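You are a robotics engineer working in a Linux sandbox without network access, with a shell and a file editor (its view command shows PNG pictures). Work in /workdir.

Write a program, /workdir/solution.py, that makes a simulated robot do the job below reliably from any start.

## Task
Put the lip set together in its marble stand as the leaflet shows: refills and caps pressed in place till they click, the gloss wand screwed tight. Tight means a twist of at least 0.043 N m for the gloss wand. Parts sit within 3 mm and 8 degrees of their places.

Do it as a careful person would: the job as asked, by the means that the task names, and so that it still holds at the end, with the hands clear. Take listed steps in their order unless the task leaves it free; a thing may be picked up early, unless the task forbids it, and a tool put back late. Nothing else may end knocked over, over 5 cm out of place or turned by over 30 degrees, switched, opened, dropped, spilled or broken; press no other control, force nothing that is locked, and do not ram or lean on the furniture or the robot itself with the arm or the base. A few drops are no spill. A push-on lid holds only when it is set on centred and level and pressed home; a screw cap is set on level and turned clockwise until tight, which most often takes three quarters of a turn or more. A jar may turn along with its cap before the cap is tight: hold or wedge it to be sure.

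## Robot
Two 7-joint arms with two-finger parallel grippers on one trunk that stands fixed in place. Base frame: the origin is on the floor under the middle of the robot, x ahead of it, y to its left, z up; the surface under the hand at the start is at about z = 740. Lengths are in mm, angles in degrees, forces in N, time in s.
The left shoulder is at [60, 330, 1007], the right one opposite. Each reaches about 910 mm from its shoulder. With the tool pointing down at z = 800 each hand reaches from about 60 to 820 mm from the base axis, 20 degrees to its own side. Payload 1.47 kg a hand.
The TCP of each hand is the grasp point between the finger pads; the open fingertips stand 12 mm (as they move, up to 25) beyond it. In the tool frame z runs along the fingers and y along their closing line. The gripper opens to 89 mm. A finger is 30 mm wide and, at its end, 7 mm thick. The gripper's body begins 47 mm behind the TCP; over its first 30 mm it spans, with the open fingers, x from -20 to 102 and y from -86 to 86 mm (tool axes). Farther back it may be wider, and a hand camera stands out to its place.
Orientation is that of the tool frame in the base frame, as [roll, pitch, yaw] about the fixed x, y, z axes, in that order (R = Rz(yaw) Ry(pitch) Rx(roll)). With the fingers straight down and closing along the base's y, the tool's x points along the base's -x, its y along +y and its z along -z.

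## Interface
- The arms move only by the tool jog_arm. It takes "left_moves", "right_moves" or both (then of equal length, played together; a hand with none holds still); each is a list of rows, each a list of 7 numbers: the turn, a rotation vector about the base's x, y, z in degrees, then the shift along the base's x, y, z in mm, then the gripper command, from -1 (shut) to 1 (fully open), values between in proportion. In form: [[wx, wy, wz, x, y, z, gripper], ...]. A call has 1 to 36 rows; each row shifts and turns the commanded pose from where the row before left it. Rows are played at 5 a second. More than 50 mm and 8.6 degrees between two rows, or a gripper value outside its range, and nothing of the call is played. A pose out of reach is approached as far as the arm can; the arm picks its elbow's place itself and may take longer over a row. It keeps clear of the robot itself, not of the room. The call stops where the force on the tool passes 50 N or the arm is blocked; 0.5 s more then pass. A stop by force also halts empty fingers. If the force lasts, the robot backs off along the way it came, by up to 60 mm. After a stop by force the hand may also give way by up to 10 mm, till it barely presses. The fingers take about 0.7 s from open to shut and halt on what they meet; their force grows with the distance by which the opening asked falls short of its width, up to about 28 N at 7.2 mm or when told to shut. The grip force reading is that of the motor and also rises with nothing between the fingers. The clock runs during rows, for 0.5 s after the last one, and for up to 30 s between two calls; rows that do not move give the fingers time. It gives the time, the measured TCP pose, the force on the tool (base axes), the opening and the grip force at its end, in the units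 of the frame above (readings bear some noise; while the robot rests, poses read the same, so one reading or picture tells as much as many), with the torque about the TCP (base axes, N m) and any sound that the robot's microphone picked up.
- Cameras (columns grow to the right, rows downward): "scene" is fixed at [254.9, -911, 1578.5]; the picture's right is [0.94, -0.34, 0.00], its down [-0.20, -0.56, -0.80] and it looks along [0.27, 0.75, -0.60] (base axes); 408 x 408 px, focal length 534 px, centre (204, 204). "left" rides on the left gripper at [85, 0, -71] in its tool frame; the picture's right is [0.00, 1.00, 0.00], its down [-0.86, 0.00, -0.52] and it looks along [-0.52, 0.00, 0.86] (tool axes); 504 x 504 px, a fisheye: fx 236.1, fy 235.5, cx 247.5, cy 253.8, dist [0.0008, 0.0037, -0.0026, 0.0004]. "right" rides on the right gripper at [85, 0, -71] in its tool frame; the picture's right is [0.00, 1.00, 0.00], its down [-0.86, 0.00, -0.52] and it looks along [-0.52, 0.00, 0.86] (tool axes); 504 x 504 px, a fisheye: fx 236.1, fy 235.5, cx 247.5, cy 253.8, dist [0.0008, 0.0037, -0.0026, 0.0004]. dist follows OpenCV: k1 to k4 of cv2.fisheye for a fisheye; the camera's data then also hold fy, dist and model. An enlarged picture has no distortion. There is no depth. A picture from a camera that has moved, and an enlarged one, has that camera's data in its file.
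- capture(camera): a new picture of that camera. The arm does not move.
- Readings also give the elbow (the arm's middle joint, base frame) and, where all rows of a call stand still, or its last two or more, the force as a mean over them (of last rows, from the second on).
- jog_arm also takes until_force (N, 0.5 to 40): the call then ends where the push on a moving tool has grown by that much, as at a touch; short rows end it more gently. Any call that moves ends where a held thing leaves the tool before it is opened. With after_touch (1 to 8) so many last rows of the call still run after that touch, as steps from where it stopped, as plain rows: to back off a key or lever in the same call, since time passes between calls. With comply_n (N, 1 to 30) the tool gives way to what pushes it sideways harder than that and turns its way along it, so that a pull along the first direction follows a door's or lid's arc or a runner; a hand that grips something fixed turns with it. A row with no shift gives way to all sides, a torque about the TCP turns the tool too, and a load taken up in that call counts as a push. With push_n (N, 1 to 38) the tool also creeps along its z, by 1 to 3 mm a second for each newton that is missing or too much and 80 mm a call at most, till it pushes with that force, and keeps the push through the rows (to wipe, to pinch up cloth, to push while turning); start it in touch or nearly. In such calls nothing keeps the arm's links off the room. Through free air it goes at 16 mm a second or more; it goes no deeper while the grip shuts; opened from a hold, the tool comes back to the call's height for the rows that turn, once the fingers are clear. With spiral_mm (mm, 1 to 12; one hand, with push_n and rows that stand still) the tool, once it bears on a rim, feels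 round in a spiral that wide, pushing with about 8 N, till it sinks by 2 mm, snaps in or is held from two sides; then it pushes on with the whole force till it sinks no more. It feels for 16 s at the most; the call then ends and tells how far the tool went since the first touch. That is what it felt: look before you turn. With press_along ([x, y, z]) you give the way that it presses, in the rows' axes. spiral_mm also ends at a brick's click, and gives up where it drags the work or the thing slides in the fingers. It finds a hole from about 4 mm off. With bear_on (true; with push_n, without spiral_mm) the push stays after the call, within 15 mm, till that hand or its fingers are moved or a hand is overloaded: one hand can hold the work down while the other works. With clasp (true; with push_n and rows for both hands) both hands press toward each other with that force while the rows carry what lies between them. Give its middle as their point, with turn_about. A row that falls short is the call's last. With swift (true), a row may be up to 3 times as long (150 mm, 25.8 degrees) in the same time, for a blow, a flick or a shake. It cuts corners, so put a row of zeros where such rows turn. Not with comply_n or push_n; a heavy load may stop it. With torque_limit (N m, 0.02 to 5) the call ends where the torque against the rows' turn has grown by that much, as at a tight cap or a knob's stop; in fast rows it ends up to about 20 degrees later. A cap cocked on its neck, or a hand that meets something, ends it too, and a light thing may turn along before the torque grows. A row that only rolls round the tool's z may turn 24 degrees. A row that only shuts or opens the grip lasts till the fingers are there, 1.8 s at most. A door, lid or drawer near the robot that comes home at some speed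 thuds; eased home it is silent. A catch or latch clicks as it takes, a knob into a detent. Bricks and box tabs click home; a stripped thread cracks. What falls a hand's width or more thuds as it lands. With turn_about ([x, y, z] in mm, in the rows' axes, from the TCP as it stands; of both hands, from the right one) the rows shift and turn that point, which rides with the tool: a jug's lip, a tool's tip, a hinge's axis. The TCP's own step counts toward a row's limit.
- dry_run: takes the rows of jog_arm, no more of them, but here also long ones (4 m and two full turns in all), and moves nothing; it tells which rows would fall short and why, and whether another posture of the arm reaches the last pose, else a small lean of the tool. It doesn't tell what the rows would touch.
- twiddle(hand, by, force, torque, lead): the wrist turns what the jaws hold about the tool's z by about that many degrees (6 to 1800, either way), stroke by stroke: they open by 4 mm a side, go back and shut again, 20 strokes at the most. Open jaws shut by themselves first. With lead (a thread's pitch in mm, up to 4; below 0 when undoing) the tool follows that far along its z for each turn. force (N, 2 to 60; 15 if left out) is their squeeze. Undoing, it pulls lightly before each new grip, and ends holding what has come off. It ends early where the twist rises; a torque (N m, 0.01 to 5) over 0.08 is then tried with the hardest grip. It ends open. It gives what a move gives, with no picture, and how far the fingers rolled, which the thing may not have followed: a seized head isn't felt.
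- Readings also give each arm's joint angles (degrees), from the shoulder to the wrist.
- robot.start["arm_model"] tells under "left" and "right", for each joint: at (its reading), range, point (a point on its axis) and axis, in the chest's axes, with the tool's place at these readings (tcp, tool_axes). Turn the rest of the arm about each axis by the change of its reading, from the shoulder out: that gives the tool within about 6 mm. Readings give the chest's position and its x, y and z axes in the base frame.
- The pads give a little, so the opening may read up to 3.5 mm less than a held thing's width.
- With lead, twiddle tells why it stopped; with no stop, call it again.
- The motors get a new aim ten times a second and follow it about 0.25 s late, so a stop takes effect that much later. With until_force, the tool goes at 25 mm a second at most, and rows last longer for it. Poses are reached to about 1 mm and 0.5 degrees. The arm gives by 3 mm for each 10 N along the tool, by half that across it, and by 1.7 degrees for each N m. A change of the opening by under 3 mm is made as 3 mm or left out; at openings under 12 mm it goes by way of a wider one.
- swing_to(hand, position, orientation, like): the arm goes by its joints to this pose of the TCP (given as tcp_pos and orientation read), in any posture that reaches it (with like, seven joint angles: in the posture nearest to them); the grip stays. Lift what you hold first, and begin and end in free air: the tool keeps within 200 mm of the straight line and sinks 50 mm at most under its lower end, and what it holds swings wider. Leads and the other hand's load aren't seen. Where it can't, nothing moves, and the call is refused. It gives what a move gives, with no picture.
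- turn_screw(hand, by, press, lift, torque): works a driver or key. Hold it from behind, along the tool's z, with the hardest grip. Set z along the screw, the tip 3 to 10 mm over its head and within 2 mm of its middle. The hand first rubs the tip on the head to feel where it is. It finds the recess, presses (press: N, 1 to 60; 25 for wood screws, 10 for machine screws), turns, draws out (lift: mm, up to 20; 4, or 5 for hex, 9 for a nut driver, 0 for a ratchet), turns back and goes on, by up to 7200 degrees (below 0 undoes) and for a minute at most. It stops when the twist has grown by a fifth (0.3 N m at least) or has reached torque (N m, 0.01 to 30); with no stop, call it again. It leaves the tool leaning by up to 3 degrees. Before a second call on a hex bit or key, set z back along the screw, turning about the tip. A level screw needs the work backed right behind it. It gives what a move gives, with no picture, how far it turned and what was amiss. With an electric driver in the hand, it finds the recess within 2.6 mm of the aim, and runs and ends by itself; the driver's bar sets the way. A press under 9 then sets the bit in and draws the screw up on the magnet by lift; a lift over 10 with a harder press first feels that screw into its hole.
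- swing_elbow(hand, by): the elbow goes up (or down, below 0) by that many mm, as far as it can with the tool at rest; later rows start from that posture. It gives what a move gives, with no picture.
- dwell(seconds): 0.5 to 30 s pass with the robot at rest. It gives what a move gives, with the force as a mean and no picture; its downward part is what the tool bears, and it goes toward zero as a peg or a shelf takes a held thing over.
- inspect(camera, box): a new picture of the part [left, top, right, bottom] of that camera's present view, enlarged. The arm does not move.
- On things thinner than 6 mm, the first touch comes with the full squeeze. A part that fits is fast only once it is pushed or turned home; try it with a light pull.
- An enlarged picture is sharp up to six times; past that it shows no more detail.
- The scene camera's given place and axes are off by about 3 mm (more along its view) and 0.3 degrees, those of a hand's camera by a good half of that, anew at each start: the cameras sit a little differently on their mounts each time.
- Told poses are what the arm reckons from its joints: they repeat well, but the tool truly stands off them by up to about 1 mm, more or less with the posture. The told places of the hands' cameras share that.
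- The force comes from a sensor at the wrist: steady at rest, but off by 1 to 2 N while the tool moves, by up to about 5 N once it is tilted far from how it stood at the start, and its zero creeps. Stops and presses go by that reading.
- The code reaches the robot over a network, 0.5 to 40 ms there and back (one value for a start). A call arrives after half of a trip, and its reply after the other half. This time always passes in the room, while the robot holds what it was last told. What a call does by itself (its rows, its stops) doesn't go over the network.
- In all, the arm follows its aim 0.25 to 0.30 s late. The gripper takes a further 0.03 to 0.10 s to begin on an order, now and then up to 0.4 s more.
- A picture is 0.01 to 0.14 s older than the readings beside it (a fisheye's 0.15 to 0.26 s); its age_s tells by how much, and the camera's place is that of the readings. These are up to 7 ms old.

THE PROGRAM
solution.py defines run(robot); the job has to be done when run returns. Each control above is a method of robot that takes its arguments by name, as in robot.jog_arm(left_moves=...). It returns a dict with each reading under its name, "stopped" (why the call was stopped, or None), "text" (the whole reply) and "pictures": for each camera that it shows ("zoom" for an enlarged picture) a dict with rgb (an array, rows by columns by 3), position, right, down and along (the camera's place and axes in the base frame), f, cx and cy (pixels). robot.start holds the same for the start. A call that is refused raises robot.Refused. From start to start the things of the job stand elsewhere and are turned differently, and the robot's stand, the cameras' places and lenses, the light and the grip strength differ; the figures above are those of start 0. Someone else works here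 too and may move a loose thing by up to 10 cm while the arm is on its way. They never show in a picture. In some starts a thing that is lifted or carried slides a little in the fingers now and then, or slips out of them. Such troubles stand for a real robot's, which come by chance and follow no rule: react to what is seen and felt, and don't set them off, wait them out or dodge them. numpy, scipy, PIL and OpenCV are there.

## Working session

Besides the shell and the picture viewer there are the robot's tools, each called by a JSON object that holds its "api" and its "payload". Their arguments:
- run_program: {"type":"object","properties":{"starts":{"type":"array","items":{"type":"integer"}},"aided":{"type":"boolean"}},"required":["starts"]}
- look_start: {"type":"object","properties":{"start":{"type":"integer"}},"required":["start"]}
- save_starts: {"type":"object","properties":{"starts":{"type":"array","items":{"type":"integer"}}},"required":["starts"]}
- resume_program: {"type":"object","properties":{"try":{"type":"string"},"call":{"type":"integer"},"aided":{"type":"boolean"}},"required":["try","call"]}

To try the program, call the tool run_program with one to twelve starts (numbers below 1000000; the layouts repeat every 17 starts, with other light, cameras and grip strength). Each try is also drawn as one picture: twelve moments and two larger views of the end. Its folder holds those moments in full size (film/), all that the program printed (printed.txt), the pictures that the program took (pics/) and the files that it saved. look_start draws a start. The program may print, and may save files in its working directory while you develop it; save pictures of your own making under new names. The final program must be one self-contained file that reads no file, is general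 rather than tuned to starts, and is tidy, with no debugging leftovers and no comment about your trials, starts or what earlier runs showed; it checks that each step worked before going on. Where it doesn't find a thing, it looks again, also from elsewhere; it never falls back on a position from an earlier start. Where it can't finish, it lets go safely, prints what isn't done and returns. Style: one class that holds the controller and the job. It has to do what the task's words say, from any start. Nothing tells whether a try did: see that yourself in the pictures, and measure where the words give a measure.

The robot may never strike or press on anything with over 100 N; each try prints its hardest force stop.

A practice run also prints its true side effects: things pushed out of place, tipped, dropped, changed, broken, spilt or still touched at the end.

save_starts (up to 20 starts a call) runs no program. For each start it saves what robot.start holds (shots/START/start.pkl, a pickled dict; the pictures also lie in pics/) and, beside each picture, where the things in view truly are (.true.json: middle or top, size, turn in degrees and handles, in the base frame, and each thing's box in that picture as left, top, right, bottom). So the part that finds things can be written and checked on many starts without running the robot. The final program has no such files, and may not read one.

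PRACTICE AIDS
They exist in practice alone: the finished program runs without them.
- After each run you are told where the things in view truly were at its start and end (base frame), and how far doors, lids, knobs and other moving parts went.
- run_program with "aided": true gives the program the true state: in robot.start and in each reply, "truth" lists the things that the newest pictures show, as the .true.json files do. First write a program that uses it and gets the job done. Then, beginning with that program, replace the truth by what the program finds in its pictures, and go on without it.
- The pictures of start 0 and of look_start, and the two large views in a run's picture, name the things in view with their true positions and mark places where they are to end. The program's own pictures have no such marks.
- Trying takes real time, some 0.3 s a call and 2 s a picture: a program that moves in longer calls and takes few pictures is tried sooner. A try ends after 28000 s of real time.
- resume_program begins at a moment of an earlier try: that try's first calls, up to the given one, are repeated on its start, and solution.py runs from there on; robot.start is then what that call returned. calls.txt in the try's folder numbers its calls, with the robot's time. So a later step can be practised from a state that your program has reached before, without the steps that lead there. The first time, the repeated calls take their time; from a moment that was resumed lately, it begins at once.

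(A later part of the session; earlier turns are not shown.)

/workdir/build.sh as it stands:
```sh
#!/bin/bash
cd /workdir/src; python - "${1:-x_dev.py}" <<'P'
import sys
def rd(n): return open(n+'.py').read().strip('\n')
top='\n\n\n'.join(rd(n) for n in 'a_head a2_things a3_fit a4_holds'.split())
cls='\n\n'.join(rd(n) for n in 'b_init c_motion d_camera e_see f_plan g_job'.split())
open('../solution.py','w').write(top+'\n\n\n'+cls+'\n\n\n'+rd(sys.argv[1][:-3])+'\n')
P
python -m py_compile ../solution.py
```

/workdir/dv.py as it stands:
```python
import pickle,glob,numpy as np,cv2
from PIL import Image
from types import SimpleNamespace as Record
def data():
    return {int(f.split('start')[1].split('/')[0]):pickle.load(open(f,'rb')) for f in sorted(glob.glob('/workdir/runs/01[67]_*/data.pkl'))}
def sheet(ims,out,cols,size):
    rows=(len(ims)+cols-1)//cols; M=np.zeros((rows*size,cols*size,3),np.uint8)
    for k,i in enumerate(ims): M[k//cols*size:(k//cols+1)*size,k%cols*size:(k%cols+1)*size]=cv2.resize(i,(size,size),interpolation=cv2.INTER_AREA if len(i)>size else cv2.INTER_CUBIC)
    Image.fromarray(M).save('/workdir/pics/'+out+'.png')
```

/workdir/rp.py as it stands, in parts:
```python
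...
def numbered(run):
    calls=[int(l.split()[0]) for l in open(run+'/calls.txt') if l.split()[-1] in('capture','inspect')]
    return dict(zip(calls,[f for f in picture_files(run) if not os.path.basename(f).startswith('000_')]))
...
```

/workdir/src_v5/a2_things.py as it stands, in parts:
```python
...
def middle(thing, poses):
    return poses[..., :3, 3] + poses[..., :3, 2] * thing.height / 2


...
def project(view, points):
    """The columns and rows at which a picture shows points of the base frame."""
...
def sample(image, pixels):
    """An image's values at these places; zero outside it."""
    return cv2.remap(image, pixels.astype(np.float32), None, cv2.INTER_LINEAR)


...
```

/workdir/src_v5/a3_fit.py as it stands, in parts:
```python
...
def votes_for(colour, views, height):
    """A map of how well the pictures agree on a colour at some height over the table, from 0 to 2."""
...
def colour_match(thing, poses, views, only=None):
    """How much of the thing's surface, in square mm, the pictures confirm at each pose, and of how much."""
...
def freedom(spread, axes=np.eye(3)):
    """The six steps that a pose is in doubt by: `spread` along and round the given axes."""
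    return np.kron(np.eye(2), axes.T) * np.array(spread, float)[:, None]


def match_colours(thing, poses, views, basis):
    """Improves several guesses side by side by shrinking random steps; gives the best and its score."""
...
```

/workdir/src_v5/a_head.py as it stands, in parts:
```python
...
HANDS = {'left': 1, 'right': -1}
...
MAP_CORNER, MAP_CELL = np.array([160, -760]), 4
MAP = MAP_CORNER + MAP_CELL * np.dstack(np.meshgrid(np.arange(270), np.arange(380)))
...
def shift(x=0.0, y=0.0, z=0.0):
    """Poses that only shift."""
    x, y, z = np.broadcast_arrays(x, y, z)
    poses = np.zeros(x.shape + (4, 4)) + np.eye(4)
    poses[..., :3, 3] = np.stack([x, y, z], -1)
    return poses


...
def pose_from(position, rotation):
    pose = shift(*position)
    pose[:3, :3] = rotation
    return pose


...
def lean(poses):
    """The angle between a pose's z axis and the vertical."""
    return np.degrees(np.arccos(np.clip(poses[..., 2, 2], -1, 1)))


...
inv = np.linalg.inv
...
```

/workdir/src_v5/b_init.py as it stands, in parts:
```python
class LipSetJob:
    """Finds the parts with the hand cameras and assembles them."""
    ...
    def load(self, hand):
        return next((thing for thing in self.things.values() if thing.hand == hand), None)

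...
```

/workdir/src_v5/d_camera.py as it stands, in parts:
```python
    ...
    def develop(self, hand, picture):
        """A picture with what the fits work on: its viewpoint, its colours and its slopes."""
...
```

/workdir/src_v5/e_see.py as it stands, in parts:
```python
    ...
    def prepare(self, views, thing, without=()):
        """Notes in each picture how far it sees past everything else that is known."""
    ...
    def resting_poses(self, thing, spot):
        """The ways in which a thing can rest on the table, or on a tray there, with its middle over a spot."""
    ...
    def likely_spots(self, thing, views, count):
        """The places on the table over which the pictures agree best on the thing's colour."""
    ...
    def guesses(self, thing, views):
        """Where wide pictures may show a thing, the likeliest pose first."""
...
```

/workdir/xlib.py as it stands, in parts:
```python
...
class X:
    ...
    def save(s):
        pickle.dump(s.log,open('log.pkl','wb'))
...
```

{"api": "run_program", "payload": {"starts": [4107,4108,4109,4110,4111,4112,4113,4114,4115,4116,4117,4118], "aided": false}}

```text
start 4107: the program ran to its end; ended at 915 s after 601 calls; force stops 0; side effects: none; picture: runs/050_start4107/film.png
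truly, at the start (base frame, mm): marble lipstick stand middle [776.0, 270.0, 753.0], turned 55.0 degrees; lipstick case middle [867.0, 394.0, 762.0], turned -126.0 degrees; lipstick case middle [588.0, 167.0, 762.0], turned -30.0 degrees; lip gloss tube middle [507.0, 184.0, 772.0], turned -116.0 degrees; lipstick refill middle [694.0, -84.0, 778.0], turned -94.0 degrees; square lipstick cap middle [597.0, 336.0, 752.0], turned -28.0 degrees; lipstick refill middle [697.0, -40.0, 778.0], turned -94.0 degrees; square lipstick cap middle [771.0, 56.0, 752.0], turned -99.0 degrees; gloss wand middle [690.0, -140.0, 799.0], turned -94.0 degrees; refill holder middle [694.0, -92.0, 771.0], turned -94.0 degrees
truly, at the end (base frame, mm): marble lipstick stand middle [777.0, 270.0, 753.0], turned 55.0 degrees; lipstick case middle [747.0, 227.0, 770.0], turned -125.0 degrees; lipstick case middle [777.0, 270.0, 770.0], turned -35.0 degrees; lip gloss tube middle [806.0, 313.0, 780.0], turned -37.0 degrees; lipstick refill middle [747.0, 227.0, 790.0], turned -65.0 degrees; square lipstick cap middle [747.0, 227.0, 806.0], turned -126.0 degrees; lipstick refill middle [777.0, 270.0, 790.0], turned -52.0 degrees; square lipstick cap middle [777.0, 270.0, 806.0], turned 145.0 degrees; gloss wand middle [806.0, 313.0, 802.0], turned 127.0 degrees

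start 4108: the program ran to its end; ended at 784 s after 525 calls; force stops 0; side effects: none; picture: runs/050_start4108/film.png
truly, at the start (base frame, mm): marble lipstick stand middle [526.0, 103.0, 753.0], turned -177.0 degrees; lipstick case middle [518.0, -51.0, 762.0], turned -36.0 degrees; lipstick case middle [589.0, 14.0, 762.0], turned 80.0 degrees; lip gloss tube middle [742.0, -77.0, 772.0], turned -163.0 degrees; lipstick refill middle [636.0, -98.0, 778.0], turned -103.0 degrees; square lipstick cap middle [573.0, 216.0, 752.0], turned -157.0 degrees; lipstick refill middle [646.0, -55.0, 778.0], turned -103.0 degrees; square lipstick cap middle [750.0, 113.0, 752.0], turned 177.0 degrees; gloss wand middle [623.0, -152.0, 799.0], turned -103.0 degrees; refill holder middle [634.0, -106.0, 771.0], turned -103.0 degrees
truly, at the end (base frame, mm): marble lipstick stand middle [526.0, 103.0, 753.0], turned -177.0 degrees; lipstick case middle [579.0, 106.0, 770.0], turned 3.0 degrees; lipstick case middle [527.0, 103.0, 770.0], turned 93.0 degrees; lip gloss tube middle [474.0, 101.0, 780.0], turned -176.0 degrees; lipstick refill middle [579.0, 106.0, 790.0], turned -102.0 degrees; square lipstick cap middle [579.0, 106.0, 806.0], turned 93.0 degrees; lipstick refill middle [527.0, 103.0, 790.0], turned -102.0 degrees; square lipstick cap middle [527.0, 103.0, 806.0], turned 93.0 degrees; gloss wand middle [474.0, 101.0, 802.0], turned 79.0 degrees

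start 4109: the program ran to its end; ended at 926 s after 609 calls; force stops 0; side effects: none; picture: runs/050_start4109/film.png
truly, at the start (base frame, mm): marble lipstick stand middle [645.0, -66.0, 753.0], turned 10.0 degrees; lipstick case middle [427.0, 258.0, 762.0], turned 111.0 degrees; lipstick case middle [723.0, 300.0, 762.0], turned -81.0 degrees; lip gloss tube middle [594.0, 47.0, 772.0], turned -30.0 degrees; lipstick refill middle [642.0, -249.0, 778.0], turned -60.0 degrees; square lipstick cap middle [520.0, 151.0, 752.0], turned -46.0 degrees; lipstick refill middle [620.0, -211.0, 778.0], turned -60.0 degrees; square lipstick cap middle [719.0, 95.0, 752.0], turned 175.0 degrees; gloss wand middle [670.0, -298.0, 799.0], turned -60.0 degrees; refill holder middle [646.0, -256.0, 771.0], turned -60.0 degrees
truly, at the end (base frame, mm): marble lipstick stand middle [645.0, -66.0, 753.0], turned 10.0 degrees; lipstick case middle [594.0, -75.0, 770.0], turned 100.0 degrees; lipstick case middle [646.0, -66.0, 770.0], turned -79.0 degrees; lip gloss tube middle [696.0, -57.0, 780.0], turned -82.0 degrees; square lipstick cap middle [594.0, -75.0, 806.0], turned -80.0 degrees; square lipstick cap middle [646.0, -66.0, 806.0], turned -79.0 degrees; gloss wand middle [696.0, -57.0, 802.0], turned 130.0 degrees

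start 4110: the program ran to its end; ended at 606 s after 426 calls; force stops 0; side effects: none; picture: runs/050_start4110/film.png
truly, at the start (base frame, mm): marble lipstick stand middle [502.0, 57.0, 753.0], turned 92.0 degrees; lipstick case middle [686.0, 159.0, 762.0], turned 146.0 degrees; lipstick case middle [641.0, 275.0, 762.0], turned 60.0 degrees; lip gloss tube middle [673.0, -31.0, 772.0], turned -154.0 degrees; lipstick refill middle [626.0, -143.0, 778.0], turned -62.0 degrees; square lipstick cap middle [758.0, 254.0, 752.0], turned 101.0 degrees; lipstick refill middle [605.0, -104.0, 778.0], turned -62.0 degrees; square lipstick cap middle [516.0, 292.0, 752.0], turned 73.0 degrees; gloss wand middle [652.0, -192.0, 799.0], turned -62.0 degrees; refill holder middle [630.0, -150.0, 771.0], turned -62.0 degrees
truly, at the end (base frame, mm): marble lipstick stand middle [502.0, 57.0, 753.0], turned 92.0 degrees; lipstick case middle [504.0, 5.0, 770.0], turned 92.0 degrees; lipstick case middle [502.0, 57.0, 770.0], turned 2.0 degrees; lip gloss tube middle [500.0, 109.0, 780.0], turned -88.0 degrees; lipstick refill middle [504.0, 5.0, 790.0], turned -58.0 degrees; square lipstick cap middle [758.0, 254.0, 752.0], turned 101.0 degrees; lipstick refill middle [565.0, -41.0, 774.0], turned -51.0 degrees; square lipstick cap middle [516.0, 292.0, 752.0], turned 73.0 degrees; gloss wand middle [652.0, -192.0, 799.0], turned -62.0 degrees
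Not done: plum refill, black cap, pink cap, wand

start 4111: the program ran to its end; ended at 750 s after 505 calls; force stops 0; side effects: none; picture: runs/050_start4111/film.png
truly, at the start (base frame, mm): marble lipstick stand middle [580.0, 42.0, 753.0], turned 152.0 degrees; lipstick case middle [489.0, 276.0, 762.0], turned 179.0 degrees; lipstick case middle [713.0, 13.0, 762.0], turned 66.0 degrees; lip gloss tube middle [802.0, -8.0, 772.0], turned -176.0 degrees; lipstick refill middle [708.0, -296.0, 778.0], turned -114.0 degrees; square lipstick cap middle [591.0, 219.0, 752.0], turned -77.0 degrees; lipstick refill middle [727.0, -256.0, 778.0], turned -114.0 degrees; square lipstick cap middle [740.0, -71.0, 752.0], turned -9.0 degrees; gloss wand middle [685.0, -347.0, 799.0], turned -114.0 degrees; refill holder middle [705.0, -303.0, 771.0], turned -114.0 degrees
truly, at the end (base frame, mm): marble lipstick stand middle [581.0, 42.0, 753.0], turned 152.0 degrees; lipstick case middle [627.0, 18.0, 770.0], turned 152.0 degrees; lipstick case middle [581.0, 42.0, 770.0], turned 62.0 degrees; lip gloss tube middle [535.0, 66.0, 780.0], turned -117.0 degrees; square lipstick cap middle [627.0, 18.0, 806.0], turned 152.0 degrees; square lipstick cap middle [581.0, 42.0, 806.0], turned 62.0 degrees; gloss wand middle [535.0, 66.0, 802.0], turned 79.0 degrees

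start 4112: the program ran to its end; ended at 841 s after 542 calls; force stops 0; side effects: none; picture: runs/050_start4112/film.png
truly, at the start (base frame, mm): marble lipstick stand middle [405.0, 272.0, 753.0], turned -50.0 degrees; lipstick case middle [749.0, 197.0, 762.0], turned -48.0 degrees; lipstick case middle [681.0, 167.0, 762.0], turned -68.0 degrees; lip gloss tube middle [745.0, -94.0, 772.0], turned -73.0 degrees; lipstick refill middle [564.0, 9.0, 778.0], turned -62.0 degrees; square lipstick cap middle [557.0, 368.0, 752.0], turned 148.0 degrees; lipstick refill middle [544.0, 47.0, 778.0], turned -62.0 degrees; square lipstick cap middle [678.0, -27.0, 752.0], turned -58.0 degrees; gloss wand middle [591.0, -41.0, 799.0], turned -62.0 degrees; refill holder middle [568.0, 2.0, 771.0], turned -62.0 degrees
truly, at the end (base frame, mm): marble lipstick stand middle [406.0, 272.0, 753.0], turned -50.0 degrees; lipstick case middle [373.0, 311.0, 770.0], turned 40.0 degrees; lipstick case middle [406.0, 272.0, 770.0], turned -50.0 degrees; lip gloss tube middle [439.0, 232.0, 780.0], turned -50.0 degrees; lipstick refill middle [373.0, 311.0, 790.0], turned 25.0 degrees; square lipstick cap middle [373.0, 311.0, 806.0], turned 40.0 degrees; lipstick refill middle [406.0, 272.0, 790.0], turned -80.0 degrees; square lipstick cap middle [406.0, 272.0, 806.0], turned 40.0 degrees; gloss wand middle [439.0, 232.0, 802.0], turned 161.0 degrees

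start 4113: the program ran to its end; ended at 859 s after 558 calls; force stops 0; side effects: none; picture: runs/050_start4113/film.png
truly, at the start (base frame, mm): marble lipstick stand middle [594.0, 10.0, 753.0], turned -56.0 degrees; lipstick case middle [376.0, 14.0, 762.0], turned -131.0 degrees; lipstick case middle [546.0, 225.0, 762.0], turned 37.0 degrees; lip gloss tube middle [721.0, -96.0, 772.0], turned 108.0 degrees; lipstick refill middle [637.0, -227.0, 778.0], turned -58.0 degrees; square lipstick cap middle [548.0, 437.0, 752.0], turned -130.0 degrees; lipstick refill middle [614.0, -190.0, 778.0], turned -58.0 degrees; square lipstick cap middle [716.0, 37.0, 752.0], turned 78.0 degrees; gloss wand middle [666.0, -275.0, 799.0], turned -58.0 degrees; refill holder middle [641.0, -234.0, 771.0], turned -58.0 degrees
truly, at the end (base frame, mm): marble lipstick stand middle [594.0, 10.0, 753.0], turned -56.0 degrees; lipstick case middle [565.0, 53.0, 770.0], turned -146.0 degrees; lipstick case middle [594.0, 11.0, 770.0], turned 34.0 degrees; lip gloss tube middle [623.0, -33.0, 780.0], turned 125.0 degrees; square lipstick cap middle [565.0, 53.0, 806.0], turned -55.0 degrees; square lipstick cap middle [594.0, 11.0, 806.0], turned -146.0 degrees; gloss wand middle [623.0, -33.0, 802.0], turned 157.0 degrees

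start 4114: the program ran to its end; ended at 803 s after 542 calls; force stops 0; side effects: none; picture: runs/050_start4114/film.png
truly, at the start (base frame, mm): marble lipstick stand middle [520.0, 128.0, 753.0], turned 40.0 degrees; lipstick case middle [780.0, -71.0, 762.0], turned -34.0 degrees; lipstick case middle [644.0, 331.0, 762.0], turned 54.0 degrees; lip gloss tube middle [779.0, 12.0, 772.0], turned -103.0 degrees; lipstick refill middle [607.0, -211.0, 778.0], turned -124.0 degrees; square lipstick cap middle [674.0, 189.0, 752.0], turned 85.0 degrees; lipstick refill middle [632.0, -175.0, 778.0], turned -124.0 degrees; square lipstick cap middle [686.0, -90.0, 752.0], turned 64.0 degrees; gloss wand middle [576.0, -258.0, 799.0], turned -124.0 degrees
truly, at the end (base frame, mm): marble lipstick stand middle [520.0, 128.0, 753.0], turned 40.0 degrees; lipstick case middle [480.0, 94.0, 770.0], turned 40.0 degrees; lipstick case middle [520.0, 128.0, 770.0], turned 40.0 degrees; lip gloss tube middle [560.0, 161.0, 780.0], turned -52.0 degrees; square lipstick cap middle [480.0, 94.0, 806.0], turned 40.0 degrees; lipstick refill middle [520.0, 128.0, 790.0], turned -53.0 degrees; square lipstick cap middle [520.0, 128.0, 806.0], turned -50.0 degrees; gloss wand middle [560.0, 161.0, 802.0], turned 127.0 degrees

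start 4115: the program ran to its end; ended at 757 s after 492 calls; force stops 0; side effects: none; picture: runs/050_start4115/film.png
truly, at the start (base frame, mm): marble lipstick stand middle [436.0, -58.0, 753.0], turned 131.0 degrees; lipstick case middle [670.0, 356.0, 762.0], turned -45.0 degrees; lipstick case middle [584.0, 255.0, 762.0], turned 95.0 degrees; lip gloss tube middle [595.0, -6.0, 772.0], turned 93.0 degrees; lipstick refill middle [681.0, -242.0, 778.0], turned -117.0 degrees; square lipstick cap middle [652.0, 176.0, 752.0], turned 179.0 degrees; lipstick refill middle [701.0, -202.0, 778.0], turned -117.0 degrees; square lipstick cap middle [591.0, 364.0, 752.0], turned 91.0 degrees; gloss wand middle [656.0, -292.0, 799.0], turned -117.0 degrees; refill holder middle [678.0, -249.0, 771.0], turned -117.0 degrees
truly, at the end (base frame, mm): marble lipstick stand middle [437.0, -58.0, 753.0], turned 131.0 degrees; lipstick case middle [471.0, -98.0, 770.0], turned -139.0 degrees; lipstick case middle [437.0, -59.0, 770.0], turned 41.0 degrees; lip gloss tube middle [403.0, -19.0, 780.0], turned 43.0 degrees; square lipstick cap middle [471.0, -98.0, 806.0], turned 41.0 degrees; square lipstick cap middle [437.0, -59.0, 806.0], turned 41.0 degrees; gloss wand middle [403.0, -19.0, 802.0], turned 133.0 degrees

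start 4116: the program ran to its end; ended at 929 s after 622 calls; force stops 0; side effects: none; picture: runs/050_start4116/film.png
truly, at the start (base frame, mm): marble lipstick stand middle [736.0, -222.0, 753.0], turned -83.0 degrees; lipstick case middle [502.0, -103.0, 762.0], turned -104.0 degrees; lipstick case middle [575.0, 63.0, 762.0], turned 14.0 degrees; lip gloss tube middle [562.0, 137.0, 772.0], turned 63.0 degrees; lipstick refill middle [518.0, -259.0, 778.0], turned -54.0 degrees; square lipstick cap middle [701.0, -36.0, 752.0], turned 177.0 degrees; lipstick refill middle [492.0, -224.0, 778.0], turned -54.0 degrees; square lipstick cap middle [568.0, -61.0, 752.0], turned -145.0 degrees; gloss wand middle [551.0, -304.0, 799.0], turned -54.0 degrees; refill holder middle [523.0, -266.0, 771.0], turned -54.0 degrees
truly, at the end (base frame, mm): marble lipstick stand middle [736.0, -221.0, 753.0], turned -83.0 degrees; lipstick case middle [731.0, -170.0, 770.0], turned -173.0 degrees; lipstick case middle [737.0, -222.0, 770.0], turned 7.0 degrees; lip gloss tube middle [743.0, -273.0, 780.0], turned 5.0 degrees; square lipstick cap middle [731.0, -170.0, 806.0], turned -173.0 degrees; square lipstick cap middle [737.0, -222.0, 806.0], turned -173.0 degrees; gloss wand middle [743.0, -273.0, 802.0], turned 94.0 degrees; refill holder middle [523.0, -266.0, 771.0], turned -54.0 degrees

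start 4117: the program ran to its end; ended at 788 s after 524 calls; force stops 0; side effects: none; picture: runs/050_start4117/film.png
truly, at the start (base frame, mm): marble lipstick stand middle [639.0, 45.0, 753.0], turned 158.0 degrees; lipstick case middle [543.0, 254.0, 762.0], turned -39.0 degrees; lipstick case middle [455.0, 13.0, 762.0], turned -100.0 degrees; lip gloss tube middle [658.0, -284.0, 772.0], turned 48.0 degrees; lipstick refill middle [514.0, -249.0, 778.0], turned -128.0 degrees; square lipstick cap middle [759.0, 155.0, 752.0], turned -27.0 degrees; lipstick refill middle [541.0, -214.0, 778.0], turned -128.0 degrees; square lipstick cap middle [583.0, 163.0, 752.0], turned -89.0 degrees; gloss wand middle [480.0, -293.0, 799.0], turned -128.0 degrees; refill holder middle [510.0, -255.0, 771.0], turned -128.0 degrees
truly, at the end (base frame, mm): marble lipstick stand middle [640.0, 45.0, 753.0], turned 158.0 degrees; lipstick case middle [688.0, 26.0, 770.0], turned -112.0 degrees; lipstick case middle [640.0, 46.0, 770.0], turned -112.0 degrees; lip gloss tube middle [592.0, 65.0, 780.0], turned 67.0 degrees; lipstick refill middle [688.0, 26.0, 790.0], turned -158.0 degrees; square lipstick cap middle [688.0, 26.0, 806.0], turned 158.0 degrees; lipstick refill middle [640.0, 46.0, 790.0], turned -158.0 degrees; square lipstick cap middle [640.0, 46.0, 806.0], turned 157.0 degrees; gloss wand middle [592.0, 65.0, 802.0], turned 24.0 degrees; refill holder middle [510.0, -255.0, 771.0], turned -128.0 degrees

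start 4118: the program ran to its end; ended at 724 s after 484 calls; force stops 0; side effects: none; picture: runs/050_start4118/film.png
truly, at the start (base frame, mm): marble lipstick stand middle [384.0, 66.0, 753.0], turned 25.0 degrees; lipstick case middle [485.0, 192.0, 762.0], turned -89.0 degrees; lipstick case middle [783.0, 399.0, 762.0], turned -76.0 degrees; lip gloss tube middle [676.0, 274.0, 772.0], turned -90.0 degrees; lipstick refill middle [643.0, -36.0, 778.0], turned -62.0 degrees; square lipstick cap middle [620.0, 317.0, 752.0], turned 130.0 degrees; lipstick refill middle [622.0, 3.0, 778.0], turned -62.0 degrees; square lipstick cap middle [497.0, 339.0, 752.0], turned 55.0 degrees; gloss wand middle [669.0, -85.0, 799.0], turned -62.0 degrees; refill holder middle [646.0, -43.0, 771.0], turned -62.0 degrees; lip set leaflet middle [826.0, 43.0, 873.0], turned -91.0 degrees
truly, at the end (base frame, mm): marble lipstick stand middle [384.0, 66.0, 753.0], turned 25.0 degrees; lipstick case middle [337.0, 43.0, 770.0], turned -155.0 degrees; lipstick case middle [384.0, 65.0, 770.0], turned -155.0 degrees; lip gloss tube middle [431.0, 88.0, 780.0], turned -154.0 degrees; lipstick refill middle [337.0, 43.0, 790.0], turned 10.0 degrees; square lipstick cap middle [337.0, 43.0, 806.0], turned -65.0 degrees; lipstick refill middle [384.0, 65.0, 790.0], turned -5.0 degrees; square lipstick cap middle [384.0, 65.0, 806.0], turned 25.0 degrees; gloss wand middle [431.0, 88.0, 802.0], turned 163.0 degrees
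```

View /workdir/runs/050_start4110/film.png

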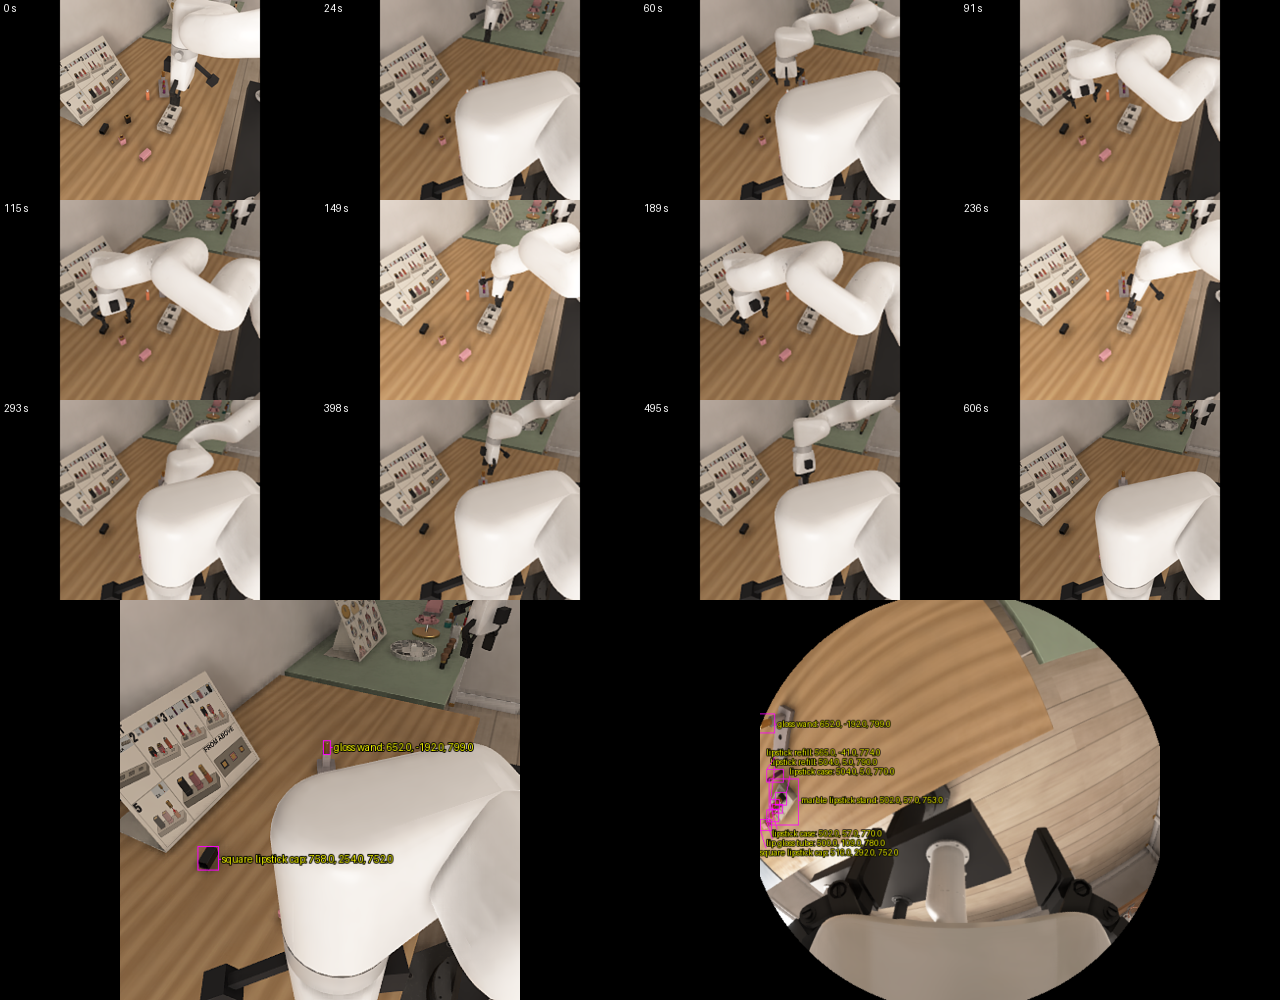

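```bash
cd /workdir && ./build.sh x_dev.py && sed -n 215,426p runs/050_start4110/calls.txt | awk '$4!="dwell"{printf "%s:%s ", $1, substr($4,1,3)}'; cat seg.sh; cat t_rec.py | head -40
```

```text
215:jog 216:jog 218:ins 219:jog 221:ins 222:jog 223:jog 224:jog 225:jog 226:jog 227:jog 228:jog 229:dry 230:jog 232:ins 234:ins 235:jog 236:jog 237:jog 238:jog 239:jog 240:jog 241:jog 242:jog 243:jog 244:swi 245:jog 246:jog 248:ins 250:ins 251:swi 253:ins 255:ins 256:swi 257:swi 259:ins 261:ins 262:swi 264:ins 266:ins 267:swi 268:jog 270:ins 271:jog 273:ins 274:jog 275:jog 276:jog 277:jog 278:jog 279:dry 280:jog 282:ins 284:ins 285:jog 286:jog 287:jog 288:jog 289:jog 290:jog 291:jog 292:jog 293:jog 294:jog 295:jog 296:jog 297:swi 298:jog 300:ins 302:ins 303:swi 305:ins 307:ins 308:swi 310:ins 312:ins 313:swi 315:ins 317:ins 318:swi 319:jog 321:ins 322:jog 324:ins 325:jog 326:jog 327:jog 328:jog 329:jog 330:jog 331:jog 332:dry 333:jog 334:jog 335:swi 336:jog 338:ins 339:swi 341:ins 342:swi 344:cap 345:swi 346:swi 348:cap 349:swi 351:cap 352:swi 354:cap 355:swi 356:swi 358:cap 359:swi 361:cap 362:swi 363:swi 365:cap 366:swi 368:cap 369:swi 370:swi 372:cap 373:swi 375:cap 376:swi 378:ins 380:ins 381:swi 383:ins 385:ins 386:swi 388:ins 389:swi 391:ins 392:swi 394:cap 395:swi 396:swi 398:cap 399:swi 401:cap 402:swi 404:cap 405:swi 406:swi 408:cap 409:swi 411:cap 412:swi 413:swi 415:cap 416:swi 418:cap 419:swi 420:swi 422:cap 423:swi 425:cap 426:swi #!/bin/bash
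# seg.sh run from to
awk -v a=$2 -v b=$3 '$2>=a && $2<=b' /workdir/runs/$1/log.txt | grep -v '{$' | sed 's/  */ /g; s/the commanded pose is now.*//' | cut -c1-${4:-200}
from rp import *
_f=fit
def fit2(*a):
    r=_f(*a); print('%.2f/%.2f/%.1f'%(r.support,r.colour,r.gold),end=' '); return r
best_fit.__globals__['fit']=fit2
for f in sys.argv[1:]:
    j,th,V,d=load_fit(glob.glob('runs/%s/fit_%04d_*%s.pkl'%(f.split(':')[0],int(f.split(':')[1]),(f.split(':')+[''])[2]))[0])
    if d['op']=='refit': j.close_up=lambda *a:V[0]; r=j.refit(th.hand or 'left',th)
    else: r=j.recognise(th,V)
    P=j.where(th); print(r,middle(th,P),'%.1f'%lean(P),th.parent and th.parent.name,[(t['centre'],t['tilt']) for t in d['truth'] if th.kind in t['name'] and 'holder' not in t['name']])
```

{"api": "run_program", "payload": {"starts": [4110], "aided": true}}

```text
start 4110: the program ran to its end; ended at 805 s after 524 calls; force stops 0; side effects: none; picture: runs/051_start4110/film.png
truly, at the start (base frame, mm): marble lipstick stand middle [502.0, 57.0, 753.0], turned 92.0 degrees; lipstick case middle [686.0, 159.0, 762.0], turned 146.0 degrees; lipstick case middle [641.0, 275.0, 762.0], turned 60.0 degrees; lip gloss tube middle [673.0, -31.0, 772.0], turned -154.0 degrees; lipstick refill middle [626.0, -143.0, 778.0], turned -62.0 degrees; square lipstick cap middle [758.0, 254.0, 752.0], turned 101.0 degrees; lipstick refill middle [605.0, -104.0, 778.0], turned -62.0 degrees; square lipstick cap middle [516.0, 292.0, 752.0], turned 73.0 degrees; gloss wand middle [652.0, -192.0, 799.0], turned -62.0 degrees; refill holder middle [630.0, -150.0, 771.0], turned -62.0 degrees
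truly, at the end (base frame, mm): marble lipstick stand middle [502.0, 57.0, 753.0], turned 92.0 degrees; lipstick case middle [504.0, 5.0, 770.0], turned 92.0 degrees; lipstick case middle [502.0, 57.0, 770.0], turned 2.0 degrees; lip gloss tube middle [500.0, 109.0, 780.0], turned -178.0 degrees; lipstick refill middle [504.0, 5.0, 790.0], turned -58.0 degrees; square lipstick cap middle [504.0, 5.0, 806.0], turned -178.0 degrees; lipstick refill middle [502.0, 57.0, 790.0], turned -42.0 degrees; square lipstick cap middle [502.0, 57.0, 806.0], turned 91.0 degrees; gloss wand middle [500.0, 109.0, 802.0], turned 126.0 degrees
```

```bash
cd /workdir && ls runs/050_start4110/pics | tail -60 | tr '\n' ' '; cat sh.py | head -30; cat rp.py | head -40
```

```text
362_zoom.json 362_zoom.png 365_zoom.json 365_zoom.png 380_zoom.json 380_zoom.png 383_zoom.json 383_zoom.png 386_right.json 386_right.png 390_left.json 390_left.png 393_left.json 393_left.png 396_left.json 396_left.png 401_right.json 401_right.png 404_right.json 404_right.png 408_left.json 408_left.png 411_left.json 411_left.png 415_right.json 415_right.png 418_right.json 418_right.png 421_zoom.json 421_zoom.png 424_zoom.json 424_zoom.png 427_zoom.json 427_zoom.png 429_zoom.json 429_zoom.png 432_zoom.json 432_zoom.png 435_zoom.json 435_zoom.png 438_right.json 438_right.png 442_left.json 442_left.png 445_left.json 445_left.png 448_left.json 448_left.png 453_right.json 453_right.png 456_right.json 456_right.png 460_left.json 460_left.png 463_left.json 463_left.png 467_right.json 467_right.png 470_right.json 470_right.png import sys,glob,numpy as np
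from PIL import Image,ImageDraw
# usage: sh.py run:call[,call..] ...   tiles the overlays of those fits
tiles=[]
for a in sys.argv[1:]:
    run,calls=a.split(':')
    for c in calls.split(','):
        fs=sorted(glob.glob(f'/workdir/runs/{run}/fit_{int(c):04d}_*.jpg'))
        if not fs:
            from rp import numbered
            fs=[numbered('/workdir/runs/'+run)[int(c)]]
        for f in fs:
            im=Image.open(f).convert('RGB'); n=round(im.width/im.height)
            for i in range(n):
                t=im.crop((i*im.height,0,(i+1)*im.height,im.height)).resize((380,380),Image.LANCZOS); ImageDraw.Draw(t).text((3,3),run+' '+c,fill=(0,0,255)); tiles.append(t)
W=min(4,len(tiles)); H=-(-len(tiles)//W); S=Image.new('RGB',(380*W,380*H))
for i,t in enumerate(tiles): S.paste(t,(380*(i%W),380*(i//W)))
S.save('/workdir/pics/m1.png')
# replay of logged fits
from off import *
import os,re
def picture_files(run): return sorted(glob.glob(run+'/pics/*.png'),key=lambda f:int(os.path.basename(f).split('_')[0]))
def numbered(run):
    calls=[int(l.split()[0]) for l in open(run+'/calls.txt') if l.split()[-1] in('capture','inspect')]
    return dict(zip(calls,[f for f in picture_files(run) if not os.path.basename(f).startswith('000_')]))
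def load_fit(path,bare=False):
    d=pickle.load(open(path,'rb')); run=os.path.dirname(path); j=job(); j.state=d['state']; j.tabletop=d['tabletop'].astype(np.float32)
    for n,(P,par,h,f,*r) in d['snap'].items(): t=j.things[n]; t.pose,t.parent,t.hand,t.fast=P,par and j.things[par],h,f; t.sure,t.examined=r or (True,True)
    V=[]
    if bare: return j
    for v in d['views']:
        v=Record(**v); v.rgb=np.array(Image.open(numbered(run)[v.number]).convert('RGB'))
        keep=dict(vars(v)); c=j.cameras['left']; c.wood=v.wood; v=j.develop('left',dict(rgb=v.rgb,f=1,cx=0,cy=0)); vars(v).update(keep); V.append(v)
    th=j.things[d['name']]; j.prepare(V,th); return j,th,V,d
```

```bash
cd /workdir && python sh.py 050_start4110:324,338,341,344,348,351,378,380,383,385,388,391 && sed -n 324,336p runs/050_start4110/calls.txt | tr '\n' ';'
```

```text
324 480.9 s inspect;325 481.9 s jog_arm;326 482.7 s jog_arm;327 483.5 s jog_arm;328 486.3 s jog_arm;329 487.5 s jog_arm;330 489.2 s jog_arm;331 490.0 s jog_arm;332 490.1 s dry_run;333 492.1 s jog_arm;334 493.2 s jog_arm;335 495.5 s swing_to;336 496.9 s jog_arm;
```

View /workdir/pics/m1.png

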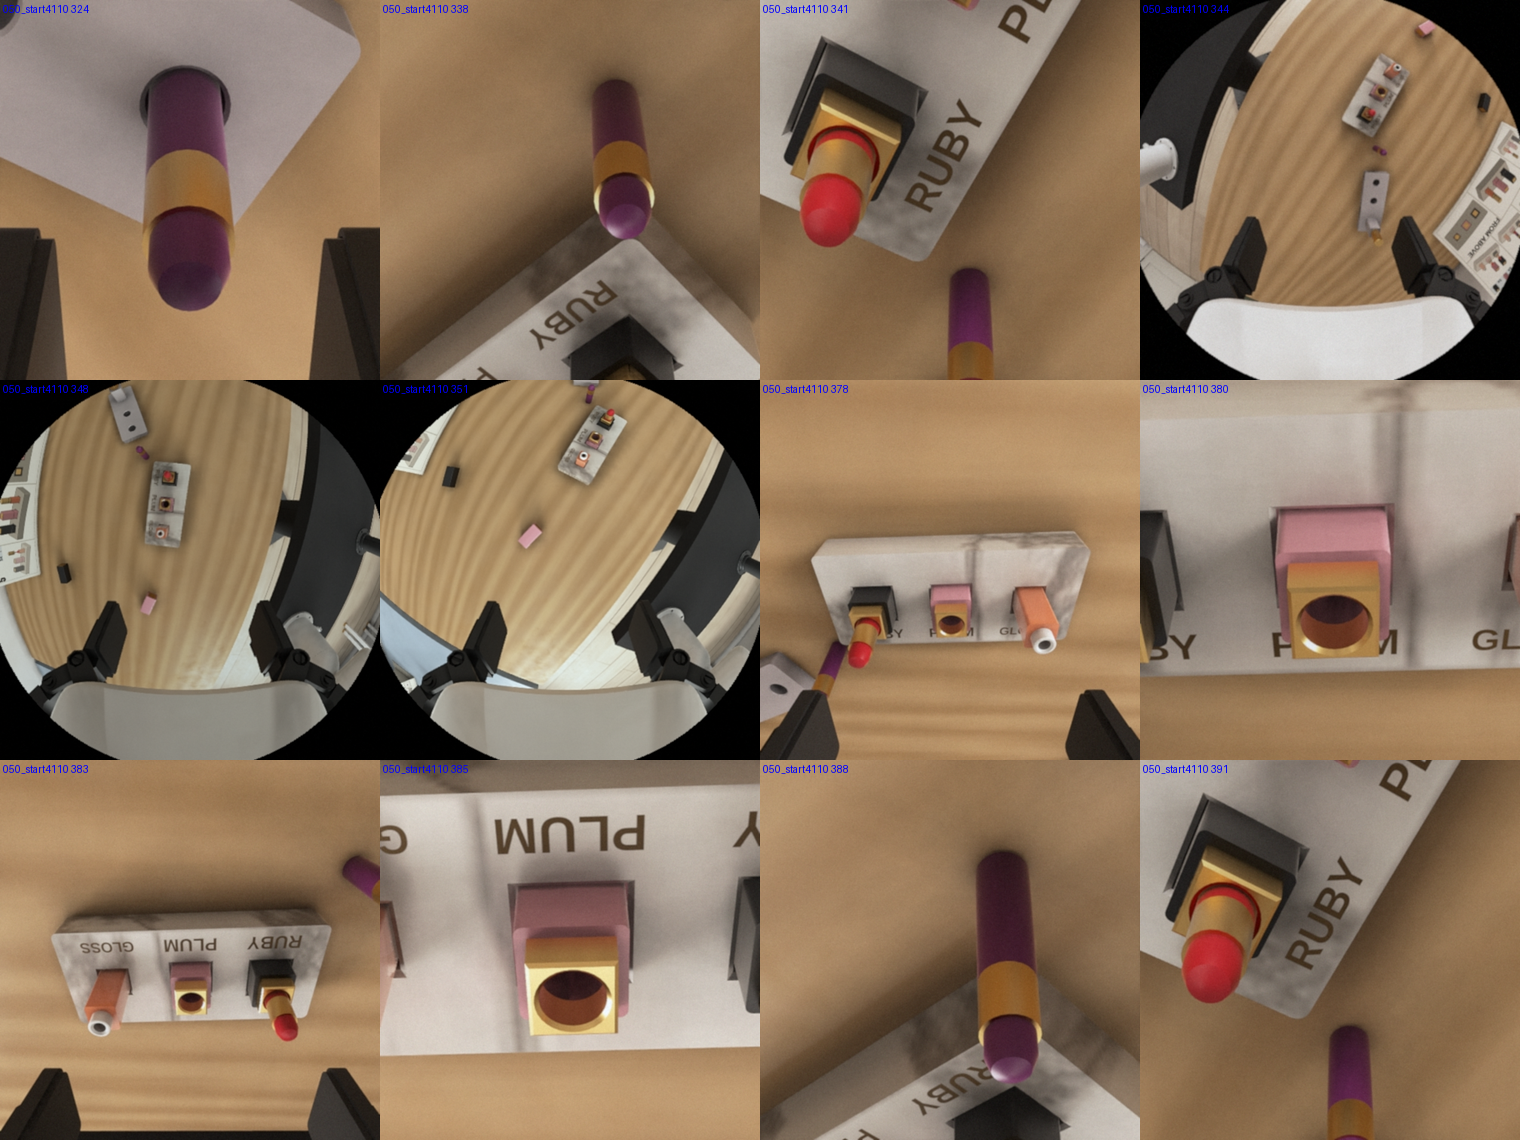

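{"api": "save_starts", "payload": {"starts": [4110]}}

```text
shots/4110: start.pkl, pics/000_scene.true.json, pics/000_right.true.json, pics/000_left.true.json
```

```bash
cd /workdir && cat off.py; cat runs/050_start4110/pics/386_right.json | head -c 700; echo; ls runs/051_start4110/fit_*.pkl | sed 's/.*fit_//' | tr '\n' ' '
```

```text
from dv import *
import time,sys
PARTS='a_head a2_things a3_fit a4_holds b_init c_motion d_camera e_see f_plan g_job'.split()
exec(''.join(open(f'/workdir/src/{f}.py').read() for f in PARTS))
np.set_printoptions(precision=2,suppress=True,linewidth=170)
def kind_of(t): return [k for k in('leaflet','stand','holder','refill','wand','tube','cap','case') if k in t['name']][0]
def true_pose(t,th):
    c=t['centre']
    if th.kind=='leaflet': return shift(c[0],c[1],TABLE)@turn(z=t['yaw'])@shift(y=-96)@turn(x=-36)
    if t['tilt']>45: return shift(c[0],c[1],740+th.boxes[1][:,0].max())@turn(z=t['yaw'])@turn(y=-90)@shift(z=-th.height/2)
    return shift(c[0],c[1],t['foot_top_z'][0])@turn(z=t['yaw'])
def job(d=None):
    j=LipSetJob(Record(start=pickle.load(open('/workdir/shots/7/start.pkl','rb'))))
    if d:
        for t,v,_ in d['log']:
            if t=='start':
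                v=Record(**v); c=j.cameras[v.hand]; c.mount=inv(v.tool)@v.pose
                x, y = combinations(np.arange(380, 640, 10), np.arange(60, 400, 10) * HANDS[v.hand])
                c.wood = np.median(sample(v.rgb, project(v, np.c_[x, y, 0 * x + TABLE])[None])[0], 0)
    return j
def dev(j,v):
    v=Record(**v); o=v.opening; j.develop(v.hand,v); v.opening=o; return v
def views(j,d,tag): return [dev(j,v) for t,v,_ in d['log'] if t==tag]
def mid(th,T): return apply(T,np.array([[0,0,th.height/2]]))[0]
def draw(v,th,T,im=None,col=(0,255,0),sc=1):
    im=cv2.resize(v.rgb,None,fx=sc,fy=sc,interpolation=cv2.INTER_CUBIC) if im is None else im
    p,_=visible_edges(th,T,v)
    for u in (project(v,apply(T,p))+.5)*sc-.5: cv2.circle(im,tuple(int(round(a*16)) for a in u),12,col,-1,cv2.LINE_AA,4)
    return im
FING=pose_from((0,0,0),[[0,1,0],[0,0,1],[1,0,0]])
def fingers(): return {int(f.split('start')[1][:3]):[v for _,v,_ in pickle.load(open(f,'rb'))] for f in sorted(glob.glob('/workdir/runs/018*/fing.pkl'))}
{"position": [448.0, -51.5, 1119.9], "right": [0.8643, 0.5029, 0.0035], "down": [0.4681, -0.8069, 0.3602], "along": [0.1839, -0.3096, -0.9329], "f": 236.1, "cx": 247.5, "cy": 253.8, "fy": 235.5, "dist": [0.0008, 0.0037, -0.0026, 0.0004], "model": "fisheye", "age_s": 0.226}
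0028_stand.pkl 0034_holder.pkl 0040_tube.pkl 0047_black_cap.pkl 0053_black_case.pkl 0059_pink_cap.pkl 0065_pink_case.pkl 0071_black_case.pkl 0075_black_case.pkl 0078_black_case.pkl 0089_black_case.pkl 0091_stand.pkl 0112_black_case.pkl 0112_stand.pkl 0118_pink_case.pkl 0122_pink_case.pkl 0125_pink_case.pkl 0134_pink_case.pkl 0136_stand.pkl 0157_pink_case.pkl 0157_stand.pkl 0164_tube.pkl 0168_tube.pkl 0171_tube.pkl 0180_tube.pkl 0182_stand.pkl 0204_stand.pkl 0204_tube.pkl 0214_holder.pkl 0214_red_refill.pkl 0218_red_refill.pkl 0221_red_refill.pkl 0232_red_refill.pkl 0234_black_case.pkl 0257_red_refill.pkl 0257_stand.pkl 0267_holder.pkl 0267_plum_refill.pkl 0271_plum_refill.pkl 0274_plum_refill.pkl 0285_plum_refill.pkl 0287_pink_case.pkl 0310_plum_refill.pkl 0310_stand.pkl 0317_black_cap.pkl 0321_black_cap.pkl 0324_black_cap.pkl 0333_black_cap.pkl 0350_black_cap.pkl 0360_black_case.pkl 0360_stand.pkl 0364_black_cap.pkl 0367_black_cap.pkl 0379_black_cap.pkl 0381_black_case.pkl 0405_black_cap.pkl 0405_stand.pkl 0411_pink_cap.pkl 0415_pink_cap.pkl 0418_pink_cap.pkl 0427_pink_cap.pkl 0429_pink_case.pkl 0450_pink_cap.pkl 0450_stand.pkl 0461_holder.pkl 0461_wand.pkl 0465_wand.pkl 0468_wand.pkl 0479_wand.pkl 0481_tube.pkl 0502_stand.pkl 0502_wand.pkl 0512_black_cap.pkl 0512_stand.pkl 0523_pink_cap.pkl 0523_stand.pkl 
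```

```bash
cd /workdir && cat > t_lost.py <<'E'
from rp import *
import json
run='runs/050_start4110'; N=numbered(run)
def setup():
    j=LipSetJob(Record(start=pickle.load(open('shots/4110/start.pkl','rb'))))
    told={h:c.mount.copy() for h,c in j.cameras.items()}
    d=pickle.load(open('runs/051_start4110/fit_0274_plum_refill.pkl','rb'))
    j.tabletop=d['tabletop'].astype(np.float32)
    for n,(P,par,h,f,s,e) in d['snap'].items():
        t=j.things[n]; t.pose,t.parent,t.hand,t.fast,t.sure,t.examined=P,par and j.things[par],h,f,s,e
    for f in sorted(glob.glob('runs/051_start4110/fit_*.pkl')):
        for v in pickle.load(open(f,'rb'))['views']:
            h=min(HANDS,key=lambda h:np.abs(j.cameras[h].wood-v['wood']).sum()); j.cameras[h].mount=inv(v['tool'])@v['pose']
    return j,told
def view(j,told,c,h=None):
    f=N[c]; h=h or ('left' if 'left' in f else 'right'); p=json.load(open(f[:-3]+'json')); p['rgb']=np.array(Image.open(f).convert('RGB'))
    T=pose_from(p['position'],Rotation.from_matrix(np.transpose([p['right'],p['down'],p['along']])).as_matrix())@inv(told[h])
    j.state=dict(j.state); j.state[h+'_tcp_pos']=T[:3,3]; j.state[h+'_orientation']=Rotation.from_matrix(T[:3,:3]).as_euler('xyz',degrees=True); j.state[h+'_width']=88.8
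    return j.develop(h,p)
if __name__=='__main__':
    j,told=setup(); th=j.things['plum refill']; true=shift(565,-41,740)
    for calls in ((344,348),(351,354,358,361),(365,368,372,375)):
        V=[view(j,told,c) for c in calls]
        print(calls,[middle(th,p) for p in j.guesses(th,V)],'spots',j.likely_spots(th,V,3))
        print('  true',[np.array(colour_match(th,true[None],[v])).ravel().round() for v in V],'tabletop',sample(j.tabletop,((true[:2,3]-MAP_CORNER)/MAP_CELL)[None,None]))
        for h in (12,35): 
            m=cv2.GaussianBlur(votes_for('plum',V,h),(0,0),th.size/30); print('  votes',h,m.max(),MAP[np.unravel_index(m.argmax(),m.shape)])
        for sp in j.likely_spots(th,V,3):
            p,s=match_colours(th,j.resting_poses(th,sp),V,freedom((th.size/7,th.size/7,0,0,0,12))); print('  ',middle(th,p),lean(p),s)
    V=[view(j,told,c) for c in (344,348)]; j.prepare(V,th); ims=[]
    for v in V:
        u=project(v,middle(th,true)).astype(int); s=np.s_[u[1]-30:u[1]+30,u[0]-30:u[0]+30]
        ims.append(np.hstack([cv2.resize(x,(240,240),interpolation=0) for x in (v.rgb[s],*[np.dstack([np.uint8(127*(e+1))]*3) for e in (v.evidence['plum'][s],v.evidence['gold'][s],np.sign(v.unclaimed[s]))])]))
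    Image.fromarray(np.vstack(ims)).save('pics/m1.png')
E
python t_lost.py
```

```text
(344, 348) [] spots [array([572, -44])]
  true [array([-103.,  448.]), array([  7., 473.])] tabletop [[1.]]
  votes 12 0.26724371440983663 [576 -44]
  votes 35 0.30325868307114645 [572 -44]
   [565.32 -41.76 773.75] 0.0 -61.00619822138994
(351, 354, 358, 361) [] spots [array([564, -44])]
  true [array([ 24., 239.]), array([  3., 468.]), array([-78., 488.]), array([-145.,  505.])] tabletop [[1.]]
  votes 12 0.3648773688286777 [564 -44]
  votes 35 0.2889892488457281 [568 -28]
   [563.83 -43.01 773.75] 0.0 -173.04026666747004
(365, 368, 372, 375) [] spots [array([564, -40])]
  true [array([0., 0.]), array([-45., 351.]), array([-20., 118.]), array([-137.,  415.])] tabletop [[1.]]
  votes 12 0.3863050084964422 [564 -40]
  votes 35 0.25486413752738857 [572 -20]
   [531.98   6.72 747.  ] 89.99999999999999 0.0
```

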